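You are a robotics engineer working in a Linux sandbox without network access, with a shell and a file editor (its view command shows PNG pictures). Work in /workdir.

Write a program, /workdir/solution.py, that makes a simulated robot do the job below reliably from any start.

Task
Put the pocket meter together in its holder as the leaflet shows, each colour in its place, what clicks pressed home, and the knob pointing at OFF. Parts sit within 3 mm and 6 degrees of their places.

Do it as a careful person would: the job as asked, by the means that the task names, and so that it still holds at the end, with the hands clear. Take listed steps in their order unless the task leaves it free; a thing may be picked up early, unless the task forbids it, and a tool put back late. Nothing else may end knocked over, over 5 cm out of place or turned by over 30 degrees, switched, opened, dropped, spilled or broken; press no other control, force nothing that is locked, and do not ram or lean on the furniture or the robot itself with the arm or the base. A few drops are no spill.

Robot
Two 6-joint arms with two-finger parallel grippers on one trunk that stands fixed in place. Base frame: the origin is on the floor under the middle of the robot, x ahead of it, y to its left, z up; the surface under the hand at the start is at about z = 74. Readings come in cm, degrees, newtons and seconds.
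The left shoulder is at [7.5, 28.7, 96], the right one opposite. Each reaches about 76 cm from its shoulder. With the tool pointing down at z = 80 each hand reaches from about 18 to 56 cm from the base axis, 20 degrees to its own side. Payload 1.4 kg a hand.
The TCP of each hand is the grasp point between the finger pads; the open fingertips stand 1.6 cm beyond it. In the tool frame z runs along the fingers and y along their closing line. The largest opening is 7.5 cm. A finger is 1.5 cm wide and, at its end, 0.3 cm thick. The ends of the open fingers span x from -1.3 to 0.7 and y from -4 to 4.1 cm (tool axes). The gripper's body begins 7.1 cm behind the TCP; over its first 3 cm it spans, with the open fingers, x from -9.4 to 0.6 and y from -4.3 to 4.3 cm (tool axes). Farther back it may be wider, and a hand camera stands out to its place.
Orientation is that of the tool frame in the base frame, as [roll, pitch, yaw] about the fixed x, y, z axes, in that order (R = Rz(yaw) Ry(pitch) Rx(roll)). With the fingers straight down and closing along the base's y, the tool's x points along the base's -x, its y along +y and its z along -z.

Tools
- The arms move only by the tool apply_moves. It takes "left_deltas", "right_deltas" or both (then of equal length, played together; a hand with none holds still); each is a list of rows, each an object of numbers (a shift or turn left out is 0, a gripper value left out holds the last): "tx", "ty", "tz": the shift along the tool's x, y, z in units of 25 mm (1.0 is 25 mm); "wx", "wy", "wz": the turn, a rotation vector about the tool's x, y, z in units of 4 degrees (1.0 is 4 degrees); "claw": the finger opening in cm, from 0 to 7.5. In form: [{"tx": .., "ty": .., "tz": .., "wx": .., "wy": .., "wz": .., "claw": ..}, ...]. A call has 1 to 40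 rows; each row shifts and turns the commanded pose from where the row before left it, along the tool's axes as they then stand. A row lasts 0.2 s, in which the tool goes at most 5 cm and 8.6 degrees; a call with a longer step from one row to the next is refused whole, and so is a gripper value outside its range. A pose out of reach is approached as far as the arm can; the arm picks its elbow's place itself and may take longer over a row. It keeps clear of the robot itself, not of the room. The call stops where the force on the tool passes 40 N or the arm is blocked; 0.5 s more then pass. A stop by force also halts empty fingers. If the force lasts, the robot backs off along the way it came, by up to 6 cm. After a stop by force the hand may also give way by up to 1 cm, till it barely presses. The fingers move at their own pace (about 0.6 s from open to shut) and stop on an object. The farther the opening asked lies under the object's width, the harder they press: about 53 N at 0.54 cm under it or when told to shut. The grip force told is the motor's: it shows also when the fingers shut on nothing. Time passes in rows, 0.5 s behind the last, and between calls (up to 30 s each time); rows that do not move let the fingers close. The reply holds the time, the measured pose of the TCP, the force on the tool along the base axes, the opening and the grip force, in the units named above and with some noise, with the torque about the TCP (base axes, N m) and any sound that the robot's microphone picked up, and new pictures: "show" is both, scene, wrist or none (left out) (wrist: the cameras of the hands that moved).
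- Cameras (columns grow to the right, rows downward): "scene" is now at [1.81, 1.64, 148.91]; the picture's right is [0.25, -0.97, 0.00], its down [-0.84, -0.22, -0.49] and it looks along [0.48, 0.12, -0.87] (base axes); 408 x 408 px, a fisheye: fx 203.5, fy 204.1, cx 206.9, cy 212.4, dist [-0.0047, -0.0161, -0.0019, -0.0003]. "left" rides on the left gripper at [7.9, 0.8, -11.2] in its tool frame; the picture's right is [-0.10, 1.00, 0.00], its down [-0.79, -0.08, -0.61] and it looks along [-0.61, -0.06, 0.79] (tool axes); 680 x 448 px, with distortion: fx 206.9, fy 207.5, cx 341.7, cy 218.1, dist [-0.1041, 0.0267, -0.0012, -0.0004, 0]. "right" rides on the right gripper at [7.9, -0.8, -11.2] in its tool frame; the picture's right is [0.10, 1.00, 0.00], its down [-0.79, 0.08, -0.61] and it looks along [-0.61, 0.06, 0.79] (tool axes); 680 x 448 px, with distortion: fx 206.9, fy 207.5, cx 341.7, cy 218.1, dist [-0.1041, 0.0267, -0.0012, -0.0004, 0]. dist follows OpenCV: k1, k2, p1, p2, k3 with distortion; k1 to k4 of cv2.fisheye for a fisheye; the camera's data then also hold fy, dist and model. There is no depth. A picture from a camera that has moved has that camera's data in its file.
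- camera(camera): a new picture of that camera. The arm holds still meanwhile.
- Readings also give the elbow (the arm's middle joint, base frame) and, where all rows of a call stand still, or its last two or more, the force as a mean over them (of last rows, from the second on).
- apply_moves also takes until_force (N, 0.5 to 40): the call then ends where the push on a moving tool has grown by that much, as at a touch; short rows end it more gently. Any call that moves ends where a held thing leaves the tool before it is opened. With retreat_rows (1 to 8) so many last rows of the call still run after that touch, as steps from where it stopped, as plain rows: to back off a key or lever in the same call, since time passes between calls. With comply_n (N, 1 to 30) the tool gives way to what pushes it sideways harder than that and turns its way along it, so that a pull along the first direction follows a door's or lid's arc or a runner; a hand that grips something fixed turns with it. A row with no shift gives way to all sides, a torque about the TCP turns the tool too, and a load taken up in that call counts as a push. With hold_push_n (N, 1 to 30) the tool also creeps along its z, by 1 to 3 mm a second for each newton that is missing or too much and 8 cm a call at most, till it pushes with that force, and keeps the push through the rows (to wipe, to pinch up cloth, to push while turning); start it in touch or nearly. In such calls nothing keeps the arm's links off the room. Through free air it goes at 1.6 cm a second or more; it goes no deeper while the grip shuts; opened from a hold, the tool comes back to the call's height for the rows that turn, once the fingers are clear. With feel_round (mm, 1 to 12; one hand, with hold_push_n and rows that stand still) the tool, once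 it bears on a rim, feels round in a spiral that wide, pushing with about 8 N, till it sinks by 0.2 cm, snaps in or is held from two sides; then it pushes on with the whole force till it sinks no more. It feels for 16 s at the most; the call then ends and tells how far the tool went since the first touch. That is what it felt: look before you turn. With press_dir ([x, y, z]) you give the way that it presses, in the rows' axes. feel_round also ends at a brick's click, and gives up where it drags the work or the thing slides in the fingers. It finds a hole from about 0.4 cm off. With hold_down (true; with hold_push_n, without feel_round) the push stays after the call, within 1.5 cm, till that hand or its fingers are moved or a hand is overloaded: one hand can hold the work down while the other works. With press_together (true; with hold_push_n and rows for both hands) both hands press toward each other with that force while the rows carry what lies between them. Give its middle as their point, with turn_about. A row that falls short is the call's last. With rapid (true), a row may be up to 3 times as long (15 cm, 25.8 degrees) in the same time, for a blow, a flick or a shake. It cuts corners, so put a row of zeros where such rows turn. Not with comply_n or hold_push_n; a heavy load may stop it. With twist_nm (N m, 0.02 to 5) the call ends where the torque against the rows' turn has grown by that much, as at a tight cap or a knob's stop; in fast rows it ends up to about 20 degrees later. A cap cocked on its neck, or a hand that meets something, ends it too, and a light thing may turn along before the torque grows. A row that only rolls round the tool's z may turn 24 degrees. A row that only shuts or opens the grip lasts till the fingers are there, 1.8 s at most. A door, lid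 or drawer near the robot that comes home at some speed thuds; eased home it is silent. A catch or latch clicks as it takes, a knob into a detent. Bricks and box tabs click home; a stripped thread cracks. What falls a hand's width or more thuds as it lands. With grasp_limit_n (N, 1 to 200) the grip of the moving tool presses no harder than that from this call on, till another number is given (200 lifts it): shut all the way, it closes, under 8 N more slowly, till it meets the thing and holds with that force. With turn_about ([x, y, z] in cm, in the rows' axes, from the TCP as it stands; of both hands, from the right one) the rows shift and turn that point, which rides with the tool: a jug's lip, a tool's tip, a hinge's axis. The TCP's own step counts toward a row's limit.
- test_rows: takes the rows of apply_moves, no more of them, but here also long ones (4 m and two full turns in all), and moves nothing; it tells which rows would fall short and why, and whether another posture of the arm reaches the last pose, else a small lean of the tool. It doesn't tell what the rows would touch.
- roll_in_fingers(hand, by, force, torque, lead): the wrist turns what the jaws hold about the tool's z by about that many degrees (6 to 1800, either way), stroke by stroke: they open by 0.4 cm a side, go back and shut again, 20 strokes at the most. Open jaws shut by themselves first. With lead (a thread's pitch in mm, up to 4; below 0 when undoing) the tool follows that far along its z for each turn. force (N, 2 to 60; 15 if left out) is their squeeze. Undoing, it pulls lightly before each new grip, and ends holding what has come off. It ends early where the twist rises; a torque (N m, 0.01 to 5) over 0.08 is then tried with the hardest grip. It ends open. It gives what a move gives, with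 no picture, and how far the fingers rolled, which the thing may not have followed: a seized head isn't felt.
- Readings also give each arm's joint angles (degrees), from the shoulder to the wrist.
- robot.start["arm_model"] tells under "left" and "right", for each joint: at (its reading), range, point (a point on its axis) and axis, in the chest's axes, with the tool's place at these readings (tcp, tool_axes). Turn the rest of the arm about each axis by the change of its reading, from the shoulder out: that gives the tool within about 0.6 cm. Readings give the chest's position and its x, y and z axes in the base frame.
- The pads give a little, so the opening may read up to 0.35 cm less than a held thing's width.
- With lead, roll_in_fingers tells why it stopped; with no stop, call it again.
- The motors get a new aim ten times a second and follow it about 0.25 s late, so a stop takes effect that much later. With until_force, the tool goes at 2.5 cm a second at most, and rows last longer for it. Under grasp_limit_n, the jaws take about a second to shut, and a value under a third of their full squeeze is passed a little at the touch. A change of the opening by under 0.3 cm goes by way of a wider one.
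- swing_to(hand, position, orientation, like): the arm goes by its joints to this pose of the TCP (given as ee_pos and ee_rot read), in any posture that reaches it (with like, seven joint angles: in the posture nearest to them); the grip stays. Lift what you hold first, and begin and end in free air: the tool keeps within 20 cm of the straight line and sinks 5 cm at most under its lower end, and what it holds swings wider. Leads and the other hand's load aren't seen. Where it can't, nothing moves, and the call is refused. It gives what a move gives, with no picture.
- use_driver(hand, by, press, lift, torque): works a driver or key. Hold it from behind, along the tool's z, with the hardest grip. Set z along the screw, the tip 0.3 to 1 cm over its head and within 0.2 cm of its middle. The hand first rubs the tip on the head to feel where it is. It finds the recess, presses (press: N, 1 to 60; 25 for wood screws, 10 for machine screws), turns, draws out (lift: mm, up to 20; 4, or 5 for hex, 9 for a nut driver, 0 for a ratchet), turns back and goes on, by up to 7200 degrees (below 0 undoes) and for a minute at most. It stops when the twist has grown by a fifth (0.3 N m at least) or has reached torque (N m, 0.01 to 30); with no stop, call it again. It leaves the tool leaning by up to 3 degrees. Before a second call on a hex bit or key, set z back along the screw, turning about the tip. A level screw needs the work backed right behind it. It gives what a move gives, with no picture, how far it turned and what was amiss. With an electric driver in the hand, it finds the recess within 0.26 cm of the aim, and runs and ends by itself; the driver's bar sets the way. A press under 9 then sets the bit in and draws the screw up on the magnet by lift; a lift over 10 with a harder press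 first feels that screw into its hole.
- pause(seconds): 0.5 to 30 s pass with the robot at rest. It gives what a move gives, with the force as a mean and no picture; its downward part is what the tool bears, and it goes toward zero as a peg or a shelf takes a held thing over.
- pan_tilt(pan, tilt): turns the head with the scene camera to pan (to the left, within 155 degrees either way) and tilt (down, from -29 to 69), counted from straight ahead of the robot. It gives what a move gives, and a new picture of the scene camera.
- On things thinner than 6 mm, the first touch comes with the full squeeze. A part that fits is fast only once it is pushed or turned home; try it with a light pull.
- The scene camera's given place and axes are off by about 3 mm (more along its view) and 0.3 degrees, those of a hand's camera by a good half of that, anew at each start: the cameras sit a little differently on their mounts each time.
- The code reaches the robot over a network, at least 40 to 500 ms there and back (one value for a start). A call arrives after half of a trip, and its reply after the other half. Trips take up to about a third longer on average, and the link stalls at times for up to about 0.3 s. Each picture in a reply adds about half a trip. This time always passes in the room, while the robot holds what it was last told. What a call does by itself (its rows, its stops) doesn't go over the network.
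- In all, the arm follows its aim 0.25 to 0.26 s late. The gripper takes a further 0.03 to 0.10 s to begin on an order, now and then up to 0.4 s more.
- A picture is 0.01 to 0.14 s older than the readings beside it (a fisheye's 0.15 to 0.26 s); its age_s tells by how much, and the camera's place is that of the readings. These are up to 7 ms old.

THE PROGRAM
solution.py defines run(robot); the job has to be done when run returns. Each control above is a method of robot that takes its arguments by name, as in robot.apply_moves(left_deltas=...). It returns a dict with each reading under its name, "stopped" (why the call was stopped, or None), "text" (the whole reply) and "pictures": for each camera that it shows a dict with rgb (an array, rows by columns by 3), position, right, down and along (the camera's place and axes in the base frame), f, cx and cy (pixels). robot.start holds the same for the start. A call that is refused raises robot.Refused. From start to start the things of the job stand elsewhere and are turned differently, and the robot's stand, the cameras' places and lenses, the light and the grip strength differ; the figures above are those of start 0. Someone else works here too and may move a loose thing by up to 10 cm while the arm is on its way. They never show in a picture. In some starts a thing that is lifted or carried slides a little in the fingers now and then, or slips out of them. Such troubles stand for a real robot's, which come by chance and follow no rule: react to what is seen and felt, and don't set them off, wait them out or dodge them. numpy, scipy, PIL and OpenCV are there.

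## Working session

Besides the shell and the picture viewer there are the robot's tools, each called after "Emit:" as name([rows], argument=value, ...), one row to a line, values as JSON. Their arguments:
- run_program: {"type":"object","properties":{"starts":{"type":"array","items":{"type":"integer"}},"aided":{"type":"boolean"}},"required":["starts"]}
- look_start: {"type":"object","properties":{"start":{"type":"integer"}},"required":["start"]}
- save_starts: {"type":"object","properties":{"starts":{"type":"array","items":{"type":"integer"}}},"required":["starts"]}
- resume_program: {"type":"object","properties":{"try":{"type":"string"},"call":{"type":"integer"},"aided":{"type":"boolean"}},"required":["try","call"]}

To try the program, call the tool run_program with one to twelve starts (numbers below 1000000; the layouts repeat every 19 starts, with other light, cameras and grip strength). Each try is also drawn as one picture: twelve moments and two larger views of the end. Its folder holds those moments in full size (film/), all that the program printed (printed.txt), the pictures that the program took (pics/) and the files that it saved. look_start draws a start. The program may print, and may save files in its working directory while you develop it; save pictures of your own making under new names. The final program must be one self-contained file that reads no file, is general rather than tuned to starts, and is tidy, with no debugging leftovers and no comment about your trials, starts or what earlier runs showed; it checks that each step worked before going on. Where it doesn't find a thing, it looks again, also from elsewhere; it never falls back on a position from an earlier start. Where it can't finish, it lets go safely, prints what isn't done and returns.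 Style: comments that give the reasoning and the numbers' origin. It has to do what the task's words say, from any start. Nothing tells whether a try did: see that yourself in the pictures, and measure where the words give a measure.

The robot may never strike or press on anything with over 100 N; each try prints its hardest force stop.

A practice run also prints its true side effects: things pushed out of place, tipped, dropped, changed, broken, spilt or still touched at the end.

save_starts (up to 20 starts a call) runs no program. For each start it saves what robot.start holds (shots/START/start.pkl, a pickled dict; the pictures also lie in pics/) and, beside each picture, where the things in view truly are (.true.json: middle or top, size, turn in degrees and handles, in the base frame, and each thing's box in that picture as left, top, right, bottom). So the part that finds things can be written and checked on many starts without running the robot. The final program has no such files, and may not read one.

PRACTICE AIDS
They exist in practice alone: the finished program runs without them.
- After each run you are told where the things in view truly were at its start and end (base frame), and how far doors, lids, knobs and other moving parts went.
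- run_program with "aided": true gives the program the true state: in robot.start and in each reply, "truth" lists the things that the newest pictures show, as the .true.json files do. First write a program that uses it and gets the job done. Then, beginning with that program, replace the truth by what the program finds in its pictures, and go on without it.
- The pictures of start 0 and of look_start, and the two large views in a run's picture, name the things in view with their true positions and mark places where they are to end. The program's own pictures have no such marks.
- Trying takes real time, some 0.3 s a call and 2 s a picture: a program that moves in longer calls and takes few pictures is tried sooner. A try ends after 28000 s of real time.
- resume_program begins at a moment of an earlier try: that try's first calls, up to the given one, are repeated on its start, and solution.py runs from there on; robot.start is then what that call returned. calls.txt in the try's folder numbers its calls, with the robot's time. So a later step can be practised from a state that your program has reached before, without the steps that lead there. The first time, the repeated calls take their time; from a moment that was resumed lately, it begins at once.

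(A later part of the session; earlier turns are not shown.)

```bash
cd /workdir && cat src/f_bench.py
```

```text
# ---------------------------------------------------------------- what lies where

LYING = (0.3, 0.3, 0.02, 0.3, 0.3, 10)                  # doubt about a new pose on a known support
LEANING = (0.3, 0.3, 0.1, 2.5, 2.5, 10)                 # on an uneven one
PERCHED = (0.3, 0.3, 0.5, 6, 6, 10)                     # and on anything at all
CREEP = np.diag(np.square((0.01, 0.01, 0.001, 0.01, 0.01, 0.1)))       # added between two pictures
# Outside its ring the knob may tip any way from its stem onto its skirt, which is by 30 degrees.
# The battery may fall on its narrow side. For each: the turns to try, and the doubt about them.
TOPPLED = {'knob': ([flat(0, 0, 0, way) @ pose(turn=(0, 30, 0)) @ flat(0, 0, 0, yaw)
                     for way in range(0, 360, 30) for yaw in range(0, 360, 15)], (0.3, 0.3, 0.15, 8, 8, 10)),
           'battery': ([flat(0, 0, 0, yaw) @ pose(turn=(0, roll, 0)) for yaw in range(0, 360, 15) for roll in (0, 90)], LYING)}


class Failure(Exception):
    """A step can't be done."""


def upright_turns(name):
    period = 15 if name in ROUND else 180 if name in TWO_WAY else 360
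    return [flat(0, 0, 0, yaw) for yaw in range(0, period, 15)]


def heights(bodies, points, sense=1):
    """The top of the bodies over points, or (sense -1) their underside; infinite beside them."""
    eye = np.r_[points.mean(0)[:2], TABLE + sense * 3000]
    rays = np.c_[points[:, :2], np.full(len(points), TABLE)] - eye
    rays /= np.linalg.norm(rays, axis=1)[:, None]
    return eye[2] + rays[:, 2] * cast(bodies, eye, rays)[0]


def underside(shape, T):
    steps = np.arange(-shape.radius, shape.radius, max(0.15, shape.radius / 25))
    points = apply(T, shape.middle) + np.stack(np.meshgrid(steps, steps, [0]), -1).reshape(-1, 3)
    points[:, 2] = heights([(shape, T)], points, -1)
    return points[np.isfinite(points[:, 2])]


def lift_to_rest(shape, T, bodies):
    """By how much a shape must rise to rest on the bodies; it takes the lowest place within 2 mm."""
    steps = np.linspace(-0.2, 0.2, 5)
    points = underside(shape, T)[:, None] + [(x, y, 0) for x in steps for y in steps]
    tops = heights(bodies, points.reshape(-1, 3)).clip(TABLE).reshape(len(points), -1)
    return (tops - points[..., 2]).max(0).min()


def tip_to_rest(shape, T, bodies):
    """A pose tipped as weight tips the shape on the bodies: till it lies on that facet of their
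    convex hull which is under its middle."""
    points, middle = underside(shape, T), apply(T, shape.middle)
    points[:, 2] = heights(bodies, points).clip(TABLE) - points[:, 2]
    facets = ConvexHull(np.vstack([points, np.r_[middle[:2], points[:, 2].min() - 1]])).equations
    facets = facets[facets[:, 2] > 0.5]
    normal = facets[np.argmax((facets[:, :2] @ middle[:2] + facets[:, 3]) / facets[:, 2]), :3]
    return pose(middle, np.degrees(np.cross(normal, DOWN))) @ pose(-middle) @ T


class Bench:
    """The things on the table. Its frame is the base frame as the scene camera places the holder."""

    def __init__(self):
        self.things = {'table': Thing('table', flat(40, 0, TABLE))}

    def __getitem__(self, name):
        return self.things[name]

    def but(self, *names):
        return [thing for name, thing in self.things.items() if name not in names and not thing.missed]

    def find_furniture(self, view, name, centre, reach):
        """Holder, parts boards and leaflet stand on the table and roughly face the robot."""
        shape, others = SHAPES[name], self.but(name)
        turns = [flat(0, 0, 0, yaw) for yaw in range(-30, 31, 6)]
        for merit, T in hunt(view, bodies_of(others), shape, turns, np.r_[centre[:2], TABLE + shape.middle[2]], reach)[:1]:
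            thing = Thing(name, T, (1, 1, 1e-3, 1e-3, 1e-3, 5))
            adjust(view, [thing], others, rounds=((4, 3), (2, 2)))
            log('furniture', name, merit, thing.score, thing.T[:3, 3], yaw_of(thing.T))  #DBG
            if thing.score > 0.4:
                # The scene camera is good to some 3 mm and a degree between neighbouring things.
                thing.spread = np.diag(np.square((0.3, 0.3, 1e-3, 1e-3, 1e-3, 1.5)))
                self.things[name] = thing

    def furnish(self, view):
        """Enters the furniture that a picture of the scene camera shows; tells whether that is all."""
        view.balance(bodies_of(self.but()), np.array([40, 20, TABLE]))
        if 'holder' not in self.things:
            self.find_furniture(view, 'holder', np.array([45, 8]), 22)
        if 'holder' in self.things:
            holder = self['holder']
            holder.spread, self['table'].T = 1e-6 * np.eye(6), holder.T
            # The parts boards lie to the holder's right and left, and the leaflet stands behind it.
            for name, side, reach in (('mat', (-3, -17, 0), 12), ('tray', (-3, 17, 0), 12), ('leaflet', (29, 4, 0), 20)):
                if name not in self.things:
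                    self.find_furniture(view, name, apply(holder.T, side), reach)
        return all(name in self.things for name in FURNITURE + ('leaflet',))

    def trust(self, name):
        return self[name].trust if name in self.things and not self[name].missed else 0.0

    def seated(self, name):
        return name in self.things and self[name].seated

    def clearance(self, points):
        """How far some points keep from the table's level and from all things, at least."""
        return min(points[:, 2].min() - TABLE,
                   *[(apply(inv(thing.T), points) @ thing.shape.hull[:, :3].T + thing.shape.hull[:, 3]).max(1).min()
                     for thing in self.things.values()])

    def loose(self):
        return [thing for thing in self.but() if thing.name in ON_MAT + ON_TRAY and not thing.seated]

    def set_down(self, view, name, T, tipping=False):
        """Moves a pose along the line of sight until the part rests on what stands fast."""
        shape = SHAPES[name]
        fast = bodies_of(self.but(name, *[thing.name for thing in self.loose()]))
        T = tip_to_rest(shape, T, fast) if tipping else T
        for _ in range(3):
            sight = apply(T, shape.middle) - view.T[:3, 3]
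            T = pose(sight * lift_to_rest(shape, T, fast) / sight[2]) @ T
        return T

    def recall(self, view, name):
        """Whether a part that was given up for lost shows at its last place after all."""
        if name not in self.things:
            return False
        thing = Thing(name, self[name].T, (0.2, 0.2, 0.05, 1, 1, 5))
        adjust(view, [thing], self.but(name), rounds=((5, 3), (2, 2)))
        log('recall', name, thing.score, thing.points, gap(thing.T, self[name].T))  #DBG
        if thing.proof() > 0.6:
            thing.trust, self.things[name] = 1.0, thing
        return thing.proof() > 0.6

    def find(self, view, name, centre, reach):
        """Searches a picture for a part within reach of a point on the table, and enters it."""
        shape, others = SHAPES[name], self.but(name)
        loose = bodies_of([thing for thing in self.loose() if thing.name != name])
        home = self['tray' if name in ON_TRAY else 'mat']
        found = []
        for merit, T in hunt(view, bodies_of(others), shape, upright_turns(name), np.r_[centre[:2], home.T[2, 3] + 0.8 + shape.middle[2]], reach):
            # Off its own parts board a find has to be twice as clear.
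            at_home = (np.abs(apply(inv(home.T), T[:3, 3])) < home.shape.size / 2)[:2].all()
            found.append((merit if at_home else merit / 2, T))
        tried = []
        for merit, T in sorted(found, key=lambda entry: -entry[0])[:20]:
            if len(tried) == 5 or merit < 0.55 * max([m for m, _ in tried], default=0):
                break
            T = self.set_down(view, name, T)
            sight = apply(T, shape.middle) - view.T[:3, 3]
            if cast(loose, view.T[:3, 3], sight[None] / norm(sight))[2][0] < 0 \
                    and all(norm(gap(T, t.T)[:2]) > 0.6 or abs(gap(T, t.T)[5]) > 25 for _, t in tried):
                tried.append((merit, Thing(name, T, LYING)))
                # Half a step between two turns puts the ends of a long part some 10 px off.
                adjust(view, [tried[-1][1]], others, rounds=((12, 8),) * (name in ON_TRAY) + ((4, 3), (2, 2)))
        if not tried:
            log('find', name, 'nothing')  #DBG
            return False
        merit, best = max(tried, key=lambda entry: entry[1].proof() + entry[0])
        # Only now that its turn is known does a fuse drop into the slots of its cradles.
        best = Thing(name, self.set_down(view, name, best.T), LYING)
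        adjust(view, [best], others, rounds=((3, 2),))
        best = self.settle(view, best)
        log('find', name, 'merit', merit, 'score', best.score, best.points, best.T[:3, 3], yaw_of(best.T), tilt_of(best.T), np.round([(m, t.score) for m, t in tried], 2).tolist())  #DBG
        best.trust = best.proof() + merit
        if best.proof() < 0.5 or best.trust < max(0.8, self.trust(name)):
            return False
        self.things[name] = best
        return True

    def settle(self, view, best):
        """Tries whether a part leans on something, or lies the other way round."""
        name, others, thing = best.name, self.but(best.name), best
        if name in TOPPLED and best.points > 60 and best.score < 0.65:
            best = thing = self.toppled(view, best)
        if name not in FUSES and best.points > 60 and (best.score < 0.7 or tilt_of(best.T) > 3):
            for reaches in ((6, 4), (4, 3), (3, 2)):
                thing = Thing(name, self.set_down(view, name, thing.T, tipping=True), LEANING)
                adjust(view, [thing], others, rounds=(reaches,))
            log('  tipped', name, best.score, thing.score, tilt_of(thing.T), rotvec(thing.T @ flat(0, 0, 0, -yaw_of(thing.T))), apply(thing.T, thing.shape.middle))  #DBG
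            if thing.score > best.score + (0.1 if tilt_of(best.T) < 3 else -0.1):
                best = thing
        if name in ON_TRAY and best.points > 150:       # these are big enough to show their height and tilt unaided
            for thing in dict.fromkeys((best, thing)):
                for _ in range(2):
                    thing = Thing(name, thing.T, PERCHED)
                    adjust(view, [thing], others, rounds=((6, 4), (3, 2)))
                log('  perched', name, best.score, thing.score, tilt_of(thing.T), apply(thing.T, thing.shape.middle))  #DBG
                if thing.score > best.score + 0.08 * (tilt_of(best.T) < 3) and tilt_of(thing.T) > 2:
                    best = thing
        if name not in ROUND + TWO_WAY:
            flipped = best.T @ flat(*2 * best.shape.middle[:2], 0, 180)
            around = apply(best.T, best.shape.points)
            if misfit(view, bodies_of(others) + [(best.shape, flipped)], around) < misfit(view, bodies_of(others + [best]), around):
                best = Thing(name, flipped, LYING if tilt_of(flipped) < 3 else LEANING)
                adjust(view, [best], others, rounds=((4, 3), (2, 2)))
        return best

    def toppled(self, view, best):
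        """Tries the other ways in which a part can come to rest."""
        name, others, tried = best.name, self.but(best.name), []
        turns, sigma = TOPPLED[name]
        for _, T in hunt(view, bodies_of(others), best.shape, turns, apply(best.T, best.shape.middle), 0.8):
            if len(tried) < 10 and all(norm(gap(T, thing.T)[3:]) > 20 for thing in tried):
                tried.append(Thing(name, self.set_down(view, name, T), sigma))
                adjust(view, tried[-1:], others, rounds=((6, 4), (4, 3), (2, 2)))
        log('  toppled', name, best.score, [(round(t.score, 2), round(tilt_of(t.T))) for t in tried])  #DBG
        return max([thing for thing in tried if thing.score > best.score + 0.1], key=lambda thing: thing.score, default=best)

    def align(self, view):
        """Coarse: moves the view so that the furniture appears where it stands."""
        best, start = (-1, view.T), view.T
        for name in sorted(FURNITURE, key=lambda name: norm(self[name].T[:3, 3] - start[:3, 3]))[:2]:
            view.T, thing = start, self[name]
            for _, T in hunt(view, bodies_of([self['table']]), thing.shape, [flat(0, 0, 0, yaw_of(thing.T) + a) for a in range(-12, 13, 4)],
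                             apply(thing.T, thing.shape.middle), 7)[:1]:
                view.T = thing.T @ inv(T) @ start
                copies = [Thing(name, self[name].T, (0.2, 0.2, 1e-3, 1e-3, 1e-3, 1)) for name in FURNITURE]
                adjust(view, copies, self.but(*FURNITURE), (view.T, np.diag(np.square((2, 2, 2, 4, 4, 4)))), ((12, 8), (5, 3)))
                best = max(best, (mean_score(copies), view.T), key=lambda entry: entry[0])
        view.T = best[1]

    def look(self, arm, push=0):
        """Takes a picture with a hand's camera and corrects the arm and the things in view. A push
        bends the arm by about 0.25 mm a newton, which it must not learn."""
        view = arm.picture()
        view.T, spread = camera = raised(view.T, 0.025 * push), view.spread + bool(push) * np.diag(np.square(2 * REST))
        view.balance(bodies_of(self.but()), apply(arm.place(), (0, 0, 4)) * (1, 1, 0) + (0, 0, TABLE))
        near = [thing for thing in self.but('table', 'leaflet')
                if norm(thing.T[:3, 3] - view.T[:3, 3]) < 24 + 2 * thing.shape.radius]
        # How far the picture may lie from what is expected, in pixels at 20 cm.
        doubt = view.focal[0] * np.sqrt(np.trace(spread[:3, :3]) / 400 + np.radians(1) ** 2 * np.trace(spread[3:, 3:]))
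        fits = []
        for coarse in (doubt > 10, doubt <= 10):
            view.T, copies = camera[0], [copy.copy(thing) for thing in near]
            for thing in copies:
                thing.spread = thing.spread + CREEP * (thing.name != 'holder')
            if coarse:
                self.align(view)
            adjust(view, copies, self.but(*[thing.name for thing in near]), camera,
                   ((9, 6), (4, 3), (2, 2)) if doubt > 3 else ((5, 3), (2, 2)))
            fits.append((mean_score([thing for thing in copies if thing.name in FURNITURE or thing.seated]), view.T, view.spread, copies))
            log('look', arm.side, 'doubt', doubt, 'score', fits[-1][0], 'off', gap(view.T @ inv(arm.mount), camera[0] @ inv(arm.mount)), {t.name: (round(t.score, 2), t.points) for t in copies if t.score < 0.55 and t.points > 9})  #DBG
            if fits[-1][0] > 0.62:      # a right fit shows three quarters of the edges or so
                break
        score, view.T, view.spread, copies = max(fits, key=lambda fit: fit[0])
        if score < 0.4:
            return None
        self.things.update({thing.name: thing for thing in copies})
        if not push:
            arm.learn(view)
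        for thing in copies:
            if thing.name in ('mat', 'tray') and thing.points > 80 and thing.score < 0.55:
                self.review_support(view, thing)
        self.review(view, [thing for thing in copies if thing.name not in FURNITURE], arm.place()[:3, 3])
        if self.trust('battery') and not self.seated('battery') and self['battery'].score > 0.6:
            self.read_label(view, self['battery'])
        return view

    def read_label(self, view, battery):
        """Only its label tells the battery's top from its back, and it clicks home with the label up.
        Over the print, green's share of red varies by 0.4 or more; over the back by under 0.2."""
        eye, middle = view.T[:3, 3], battery.shape.middle
        sight = apply(inv(battery.T), eye) - middle
        points = apply(battery.T, [(x, y, 2 * middle[2] * (sight[2] > 0))
                                   for x in np.linspace(-0.9, 0.9, 12) for y in np.linspace(-0.7, 2.0, 16)])
        pixels = view.project(points)
        depth = cast(bodies_of(self.but('battery')) + view.riding(), eye, view.rays(pixels))[0]
        shown = view.shows(pixels) & (depth > np.linalg.norm(points - eye, axis=1))
        if shown.mean() > 0.7 and 1.8 * view.focal[0] * abs(sight[2]) / norm(sight) ** 2 > 6:      # pixels across the print
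            red, green, _ = view.sample(view.rgb, pixels[None])[0, shown].T
            if (np.ptp(np.percentile(green / (red + 1), (10, 90))) > 0.3) != (sight[2] > 0):
                log('LABEL flips', tilt_of(battery.T))  #DBG
                battery.T = battery.T @ pose(middle, (0, 180, 0)) @ pose(-middle)

    def review_support(self, view, old):
        """A parts board's edge is easily taken for a neighbour's that runs along a centimetre away."""
        fits = [Thing(old.name, old.T @ pose((x, y, 0)), (0.4, 0.4, 1e-3, 1e-3, 1e-3, 2))
                for x, y in ((0, 0), (0.8, 0), (-0.8, 0), (0, 0.8), (0, -0.8))]
        for thing in fits:
            adjust(view, [thing], self.but(old.name), rounds=((6, 4), (2, 2)))
        best = max(fits, key=lambda thing: thing.score)
        log('support', old.name, old.score, old.points, best.score, best.points, gap(best.T, old.T)[[0, 1, 5]], 'MOVED' * (best.score > max(0.6, old.score + 0.15)))  #DBG
        if best.score > max(0.6, old.score + 0.15):
            old.T, old.spread = best.T, best.spread + 100 * CREEP

    def review(self, view, things, tcp):
        """Looks for parts that are not where they were: first nudged, then moved by up to 11 cm.
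        Under the fingers' shade white looks like grey, so there a part stays unless it shows elsewhere."""
        for old in things:
            if old.score > 0.5 or old.points < max(25, 15 * old.shape.radius):       # a sliver tells nothing
                continue
            if old.seated:
                thing = Thing(old.name, old.T, (0.1, 0.1, 0.2, 2, 2, 2))
                adjust(view, [thing], self.but(old.name), rounds=((9, 6),) * (old.name == 'board') + ((5, 3), (2, 2)))
                log('review seated', old.name, old.score, thing.score, gap(thing.T, old.T))  #DBG
                # With its many edges the board can't match by chance, and in the hand's shade it shows under half of them.
                if thing.score > max(0.35 if old.name == 'board' else 0.5, old.score + 0.15):
                    old.T, old.spread = thing.T, thing.spread
                continue
            thing = Thing(old.name, old.T, LYING if tilt_of(old.T) < 3 else LEANING)
            adjust(view, [thing], self.but(old.name), rounds=((7, 4), (3, 2)))
            thing = self.settle(view, thing)
            log('review', old.name, old.score, thing.score, gap(thing.T, old.T))  #DBG
            if thing.score > max(0.55, old.score + 0.1):
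                thing.trust, self.things[old.name] = old.trust, thing
            elif old.score < 0.33:
                old.missed = True
                self.find(view, old.name, old.T[:3, 3], 11)
                old.missed = norm(apply(old.T, old.shape.middle) - tcp) > 4

    def fit_near_hand(self, view, name, T, sigma):
        """Measures a part that may lie in the hand's shadow, which takes about half of the light."""
        fits = [Thing(name, T, sigma), Thing(name, T, sigma)]
        for thing, view.shade in zip(fits, (lambda points: 0.45, None)):
            adjust(view, [thing], self.but(name), rounds=((5, 3), (2, 2)))
        return fits[0] if fits[0].score > fits[1].score + 0.1 else fits[1]

    def fit_load(self, view, arm, sigma):
        """Measures the held part against the camera, with a doubt `sigma` along level axes: x along
        the pads, y across them and z upright. Gives it as a thing in the tool's frame."""
        tool, riders = view.T @ inv(arm.mount), view.riders
        thing = Thing(arm.held.name, tool @ arm.grip)
        level = np.c_[np.cross(tool[:3, 1], DOWN), tool[:3, 1], DOWN]
        axes = block_diag(level, level)
        thing.spread = axes @ np.diag(np.square(sigma)) @ axes.T
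        view.riders = riders[:3]
        # The fingers leave a quarter to a half of the light between them; 3 cm away all is back.
        darkest = min(0.2 + 0.07 * arm.width, 0.45)
        view.shade = lambda points: np.interp(apply(inv(tool), points)[:, 0], (0, 1, 3), (darkest, 0.58, 1))
        adjust(view, [thing], self.but(), rounds=((6, 4), (3, 2), (2,)) if max(sigma) > 3 else ((3, 2), (2,)))
        view.riders, view.shade, thing.T = riders, None, inv(tool) @ thing.T
        return thing


def mean_score(things):
    return sum(thing.score * thing.points for thing in things) / max(sum(thing.points for thing in things), 30)
```

```bash
cd /workdir && cat src/a_head.py src/c_models.py; cat dev/t_disp2.py; cat dev/mk_disp.py
```

```text
import contextlib
import copy
import itertools
import re

import cv2
import numpy as np
from scipy.linalg import block_diag
from scipy.ndimage import gaussian_filter1d
from scipy.spatial import ConvexHull
from scipy.spatial.transform import Rotation


# ---------------------------------------------------------------- poses (4 x 4; cm and degrees)

def pose(xyz=(0, 0, 0), turn=(0, 0, 0)):
    """A pose from a shift and a rotation vector."""
    T = np.eye(4)
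    T[:3, :3] = cv2.Rodrigues(np.radians(np.asarray(turn, float)))[0]
    T[:3, 3] = xyz
    return T


def flat(x, y, z, yaw=0.0):
    return pose((x, y, z), (0, 0, yaw))


def inv(T):
    out = np.eye(4)
    out[:3, :3] = T[:3, :3].T
    out[:3, 3] = -T[:3, :3].T @ T[:3, 3]
    return out


def apply(T, points):
    return np.asarray(points, float) @ T[:3, :3].T + T[:3, 3]


def rotvec(R):
    return np.degrees(Rotation.from_matrix(R[:3, :3]).as_rotvec())


def gap(T, ref):
    """How T lies from ref: shift and rotation vector, both along the common frame's axes."""
    return np.r_[T[:3, 3] - ref[:3, 3], rotvec(T[:3, :3] @ ref[:3, :3].T)]


def nudge(T, step):
    """The inverse of gap: T shifted, and turned about its own origin."""
    out = pose(T[:3, 3] + step[:3], step[3:])
    out[:3, :3] = out[:3, :3] @ T[:3, :3]
    return out


def yaw_of(T):
    return np.degrees(np.arctan2(T[1, 0] - T[0, 1], T[0, 0] + T[1, 1]))


def tilt_of(T):
    return np.degrees(np.arccos(np.clip(T[2, 2], -1, 1)))


def wrap(angle, period=360.0):
    return (angle + period / 2) % period - period / 2


def norm(v):
    return float(np.linalg.norm(v))


# ---------------------------------------------------------------- the things
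# Sizes are those of the kit, measured in close pictures. Each thing's frame lies in the middle of
# its underside, with its axes as in the finished meter: x to the display's end, y to the left.

TABLE = 74.0
BLUE, GREY, SLATE, STEEL = (100, 124, 138), (144, 146, 142), (105, 110, 104), (165, 167, 170)
PURPLE, CREAM, GREEN, PALE_GREEN = (76, 63, 110), (200, 195, 177), (50, 118, 52), (140, 155, 131)
BLACK, WHITE, RED, ORANGE = (48, 49, 49), (222, 220, 216), (175, 50, 44), (213, 138, 58)
YELLOW, GOLD, BRASS, PAPER = (202, 160, 52), (170, 160, 85), (160, 145, 100), (250, 250, 240)
DULL_WHITE = (170, 170, 158)
SIDES = (-1, 1)
RING = (2.0, -5.55)
FILM = 0.004        # the thickness given to print and paint


def ring(x, y, outer, inner, z, colour, ground):
    return [disc(x, y, outer, z, z + FILM, colour), disc(x, y, inner, z, z + 1.5 * FILM, ground)]


def bore(x, y, diameter, z, colour):
    """A hole, as the dark spot that it makes in the face at z."""
    return disc(x, y, diameter, z, z + 2 * FILM, 0.4 * np.array(colour))


def fence(x0, x1, half, thick, z0, z1, colour):
    """Four walls, given by their outer faces."""
    return [box(x0, x1, s * half, s * (half - thick), z0, z1, colour) for s in SIDES] \
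        + [box(x, x + s * thick, -half, half, z0, z1, colour) for x, s in ((x0, 1), (x1, -1))]


def bevelled(x0, x1, y0, y1, z0, z1, bevel, colour):
    corners = [(x, y, z) for x in ((x0, 1), (x1, -1)) for y in ((y0, 1), (y1, -1)) for z in ((z0, 1), (z1, -1))]
    return Solid([[v + s * bevel * (k != free) for k, (v, s) in enumerate(corner)]
                  for corner in corners for free in range(3)], colour)


def holder_shape():
    """The holder with the back shell in it; its frame lies on the table."""
    plate, floor = 0.5, 0.81
    solids = [slab(0, 0, 18.12, 9.92, 0, plate, STEEL), slab(0, 0, 16.3, 5.9, plate, floor, PURPLE)]
    solids += fence(-8.2, 8.2, 3.0, 0.3, plate, 2.8, PURPLE)
    solids += fence(-7.9, 7.9, 2.7, 0.18, floor, 3.05, PURPLE)
    for s in SIDES:
        solids += [box(x0, x1, s * 3.05, s * 3.74, plate, 1.49, CREAM)
                   for x0, x1 in ((-8.95, -6.24), (-1.2, 1.2), (6.24, 8.95))]
        solids += [box(s * 8.25, s * 8.95, y0, y1, plate, 1.49, CREAM)
                   for y0, y1 in ((-3.05, -1.44), (-0.8, 0.8), (1.44, 3.05))]
        solids += [box(x - 0.51, x + 0.51, s * 1.81, s * 2.6, floor, 2.62, PURPLE) for x in (-7.2, 1.4, 7.2)]
        solids += [box(x - 0.1, x + 0.1, s * 1.41, s * 2.6, floor, 1.49, PURPLE) for x in (-4.52, -1.48)]
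        solids += [part for t in SIDES for part in ring(t * 5.24, s * 4.4, 0.77, 0.46, plate, BLACK, STEEL)]
        solids += [slab(-3.0 + s * 0.62, -2.04, 0.55, 0.45, floor, floor + FILM, CREAM)]
    solids += [slab(-3.0, 0.26, 2.32, 4.02, floor, floor + FILM, CREAM),
               slab(-3.0, 0.26, 2.32 - 0.25, 4.02 - 0.25, floor, floor + 2 * FILM, PURPLE)]
    return Shape(solids)


def board_shape():
    top = 0.16
    solids = [slab(0, 0, 15.33, 4.95, 0, top, GREEN),
              slab(-3.4, 0, 1.16, 0.63, top, 0.34, BLACK),
              round_(0.6, 0, [(0.68, top), (0.68, 1.0), (0.56, 1.11)], SLATE)]
    solids += fence(2.76, 5.63, 2.45, 0.17, top, 0.51, WHITE)
    for k, (outer, inner) in enumerate(((3.03, 2.74), (2.4, 2.13), (1.81, 1.48))):
        solids += ring(0.6, 0, outer, inner, top + k * FILM, GOLD, GREEN)
    for s, colour in ((1, WHITE), (-1, ORANGE)):
        solids += [slab(6.6, s * 1.3, 0.94, 0.94, top, 0.91, BLACK),
                   disc(6.6, s * 1.3, 0.37, 0.91, 1.51, SLATE),
                   slab(-3.39, s * 1.3, 1.42, 1.23, top, top + FILM, colour),
                   disc(-6.58, s * 1.31, 0.56, top, 2.6, YELLOW), bore(-6.58, s * 1.31, 0.31, 2.6, BLACK)]
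        for t in SIDES:
            x = -3.39 + t * 1.29
            solids += [slab(x, s * 1.3, 0.6, 0.71, top, 0.56, BRASS),
                       slab(-3.39 + t * 1.74, s * 1.3, 0.1, 0.59, top, 0.98, BRASS)]
            solids += [slab(x, s * 1.3 + u * 0.44, 0.6, 0.12, top, 1.12, BRASS) for u in SIDES]
    return Shape(solids)


def front_shape():
    top = 1.8
    solids = [slab(0, 0, 16.4, 6.0, 0, top, CREAM), bore(0.58, 0, 0.85, top, BLACK),
              box(3.35, 5.0, -1.85, 1.85, top, top + FILM, BLACK, False),
              disc(2.29, 0, 0.3, top, top + FILM, RED)]
    for s, colour in ((1, BLACK), (-1, RED)):
        solids += ring(-6.6, s * 1.3, 2.17, 1.72, top, colour, CREAM)
        solids += [bore(-6.6, s * 1.3, 0.85, top, BLACK), bore(6.58, s * 1.3, 1.19, top, BLACK)]
    return Shape(solids)


def mat_shape():
    """The grey parts board, with the fuses' cradles and the ring that the knob stands in."""
    top = 0.8
    solids = [bevelled(-11.5, 11.5, -9.2, 9.2, -0.2, top, 0.13, GREY)]
    for x, y in itertools.product((-9.4, -7.0), (2.0, 6.0)):
        solids += [slab(x, y, 0.48, 1.16, top, top + 0.76, BLACK)]
        solids += [slab(x, y + s * 0.47, 0.44, 0.22, top, top + 1.17, BLACK, False) for s in SIDES]
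    solids += [Solid([apply(flat(*RING, 0, a + b), (r, 0, z)) for b in (0, 30) for r in (0.52, 1.0) for z in (top, top + 0.76)],
                     BLACK) for a in range(0, 360, 30)]
    return Shape(solids)


def tray_shape():
    """The black parts board; the circuit board lies on two rails."""
    return Shape([bevelled(-10, 10, -7.6, 7.6, -0.2, 0.8, 0.13, BLACK)]
                 + [slab(s * 4.0, -4.5, 0.8, 4.0, 0.8, 1.8, BLACK, False) for s in SIDES])


def fuse_shape(colour):
    lying = pose((0, 0, 0.31), (0, 90, 0))
    return Shape([disc(0, 0, 0.6, -1.0, 1.0, colour, frame=lying)]
                 + [disc(0, 0, 0.6, s * 1.0, s * 1.6, STEEL, frame=lying) for s in SIDES])


def battery_shape():
    """Its terminals point to -y."""
    return Shape([bevelled(-1.31, 1.31, -1.14, 2.45, 0, 1.68, 0.13, RED),
                  bevelled(-1.31, 1.31, -2.03, -1.14, 0, 1.68, 0.13, BLACK)]
                 + [disc(s * 0.6, 0, 0.58, 2.0, 2.45, STEEL, frame=pose((0, 0, 0.85), (90, 0, 0))) for s in SIDES])


def button_shape(colour):
    return Shape([round_(0, 0, [(1.08, 0), (1.08, 1.21), (0.81, 1.38)], colour)])


def collar_shape(colour):
    return Shape([disc(0, 0, 1.56, 0, 0.98, colour), bore(0, 0, 0.97, 0.98, colour)])


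def knob_shape():
    """The arrow points along x."""
    top = 2.18
    return Shape([round_(0, 0, [(0.55, 0), (0.75, 0.12), (0.75, 0.68)], PURPLE), disc(0, 0, 2.88, 0.68, 1.08, PURPLE),
                  bevelled(-1.4, 1.4, -0.45, 0.45, 0.9, top, 0.17, PURPLE),
                  Solid([(x, y, z) for x, y in ((1.31, 0), (0.29, 0.29), (0.29, -0.29)) for z in (top, top + FILM)], WHITE)])


# A shut finger's sections at tip, knee and root, in the tool's frame: z, x from, x to, y from, y to.
FINGER = np.array([(1.5, -0.62, 0.59, 0.0, 0.27), (-1.14, -2.9, 0.57, 0.06, 0.75), (-5.99, -5.49, 0.53, 0.37, 2.81)])


def finger_shape(side):
    return Shape([Solid([(x, side * y, z) for z, x0, x1, y0, y1 in pair for x in (x0, x1) for y in (y0, y1)], BLACK)
                  for pair in (FINGER[:2], FINGER[1:])])


SHAPES = {
    1: finger_shape(1), -1: finger_shape(-1),
    'palm': Shape([box(-9.4, 0.9, -6.5, 6.5, -12.0, -6.0, BLACK, False)]),
    'table': Shape([box(-24, 40, -29.5, 80, -3, 0, BLUE, False)]),
    'leaflet': Shape([Solid([(x, s * 21.2, z) for x, z in ((-8.3, 0), (8.3, 0), (0, 26.6)) for s in SIDES], PAPER)]),
    'holder': holder_shape(), 'mat': mat_shape(), 'tray': tray_shape(),
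    'battery': battery_shape(), 'board': board_shape(), 'front shell': front_shape(), 'knob': knob_shape(),
    'white fuse': fuse_shape(WHITE), 'orange fuse': fuse_shape(ORANGE),
    'white button': button_shape(WHITE), 'black button': button_shape(BLACK),
    'black collar': collar_shape(BLACK), 'red collar': collar_shape(RED),
    'rotor': Shape([disc(0, 0, 3.17, 0, 0.36, YELLOW), disc(0, 0, 1.55, 0.36, 1.32, YELLOW), bore(0, 0, 0.97, 1.32, YELLOW)]),
    'display': Shape([slab(0, 0, 2.4, 4.4, 0, 1.16, DULL_WHITE), slab(0, 0, 2.26, 4.3, 1.16, 1.39, PALE_GREEN)]),
}
FURNITURE = ('holder', 'mat', 'tray')
ON_TRAY = ('board', 'front shell')
# Big things come first, so that a small one is not seen in a piece of a big one of its colour.
ON_MAT = ('battery', 'rotor', 'knob', 'display', 'orange fuse', 'white fuse', 'black collar', 'red collar',
          'black button', 'white button')
ROUND = ('rotor', 'black collar', 'red collar', 'black button', 'white button')
FUSES = ('orange fuse', 'white fuse')
TWO_WAY = ('display',) + FUSES      # the same after half a turn
exec(open('/workdir/dev/lib.py').read())
D=pickle.load(open('/tmp/disp.pkl','rb')); log=lambda *a: None
def setup(l):
    v=View({**l['pic'],'rgb':l['rgb']}); v.T=l['T']; v.riders=[(s,inv(l['mount'])@T) for s,T in hand_bodies(l['width'])]
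    b=Bench(); b.things={k:Thing(k,T) for k,(T,sd) in l['things'].items() if k!='display'}
    for k in b.things: b[k].seated=l['things'][k][1]
    return v,b
def model(side,top=PALE_GREEN,traced=True): return Shape([slab(0, 0, 2.4, 4.4, 0, 1.16, side,traced), slab(0, 0, 2.26, 4.3, 1.16, 1.39, top)])
if __name__=='__main__':
  S=[(setup(l),T,st,dist) for st,n,dist,T,l in D]
  for tag,g,m in eval(sys.argv[1]):
    SHAPES['display']=m; rng=np.random.default_rng(0); R=[]
    for (v,b),T,st,dist in S:
      for k in range(2):
        t=Thing('display',nudge(T,rng.normal(size=6)*(.15,.15,0,0,0,4)),LYING); t.gains=np.array(g); adjust(v,[t],b.but(),rounds=((6,4),(3,2)))
        e=gap(t.T,T); away=(T[:3,3]-v.T[:3,3])[:2]; away/=norm(away)
        f=Thing('display',nudge(T,np.array([0,0,0,0,0,50]) if k else np.r_[apply(T,(1,1,0))-T[:3,3],0,0,0]),LYING); f.gains=np.array(g); adjust(v,[f],b.but(),rounds=((3,2),))
        R.append((st%19 in(2,11),dist<16,t.score,norm(e[:2]),e[:2]@away,abs(e[5]),f.score,t.points))
    R=np.array(R); print(tag)
    for lean,near in itertools.product((0,1),(0,1)):
        r=R[(R[:,0]==lean)&(R[:,1]==near)]; print('   lean',lean,'near',near,len(r),'score %.2f min %.2f | err %.2f max %.2f away %.2f yaw %.1f max %.1f | false %.2f max %.2f pts %d'%(r[:,2].mean(),r[:,2].min(),r[:,3].mean(),r[:,3].max(),r[:,4].mean(),r[:,5].mean(),r[:,5].max(),r[:,6].mean(),r[:,6].max(),r[:,7].mean()))
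exec(open('/workdir/dev/lib.py').read())
out=[]
for f in sorted(glob.glob('/tmp/looks_04[03]*.pkl')):
    st=int(f[-7:-4]); L=pickle.load(open(f,'rb')); tr={}
    for c in ('left','right','scene'):
        for t in json.load(open(f'/workdir/shots/{st%19}/pics/000_{c}.true.json'))['things']: tr[NAMES.get(t['name'],t['name'])]=t
    if 'holder' not in tr: tr['holder']={'centre':[53.5,18,0]}
    d=tr['display']; rel=flat(*(np.array(d['centre'])-[*tr['holder']['centre'][:2],74]),d['yaw']+90); got=[]
    for n,l in L.items():
        if l['held']=='display': break
        T=l['things']['holder'][0]@rel
        if d['tilt']>3:
            s=np.sign(apply(inv(T)@l['things']['mat'][0],(*RING,0))[1]); T=T@pose(turn=(s*d['tilt'],0,0))
        T=T@pose(-SHAPES['display'].middle); v=View({**l['pic'],'rgb':l['rgb']}); v.T=l['T']; dist=norm(T[:3,3]-v.T[:3,3])
        pts=apply(T,SHAPES['display'].points); px=v.project(pts)
        v.riders=[(s,inv(l['mount'])@M) for s,M in hand_bodies(l['width'])]
        if dist<32 and v.shows(px).all() and (cast(v.riding(),v.T[:3,3],v.rays(px))[2]<0).mean()>.7 and not l['held']: got.append((st,n,dist,T,l))
    pick=got[:1]+got[-2:] if d['tilt']<3 else got
    out+=pick; print(st,[(g[1],round(g[2])) for g in pick],end=' ')
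pickle.dump(out,open('/tmp/disp.pkl','wb'))
```

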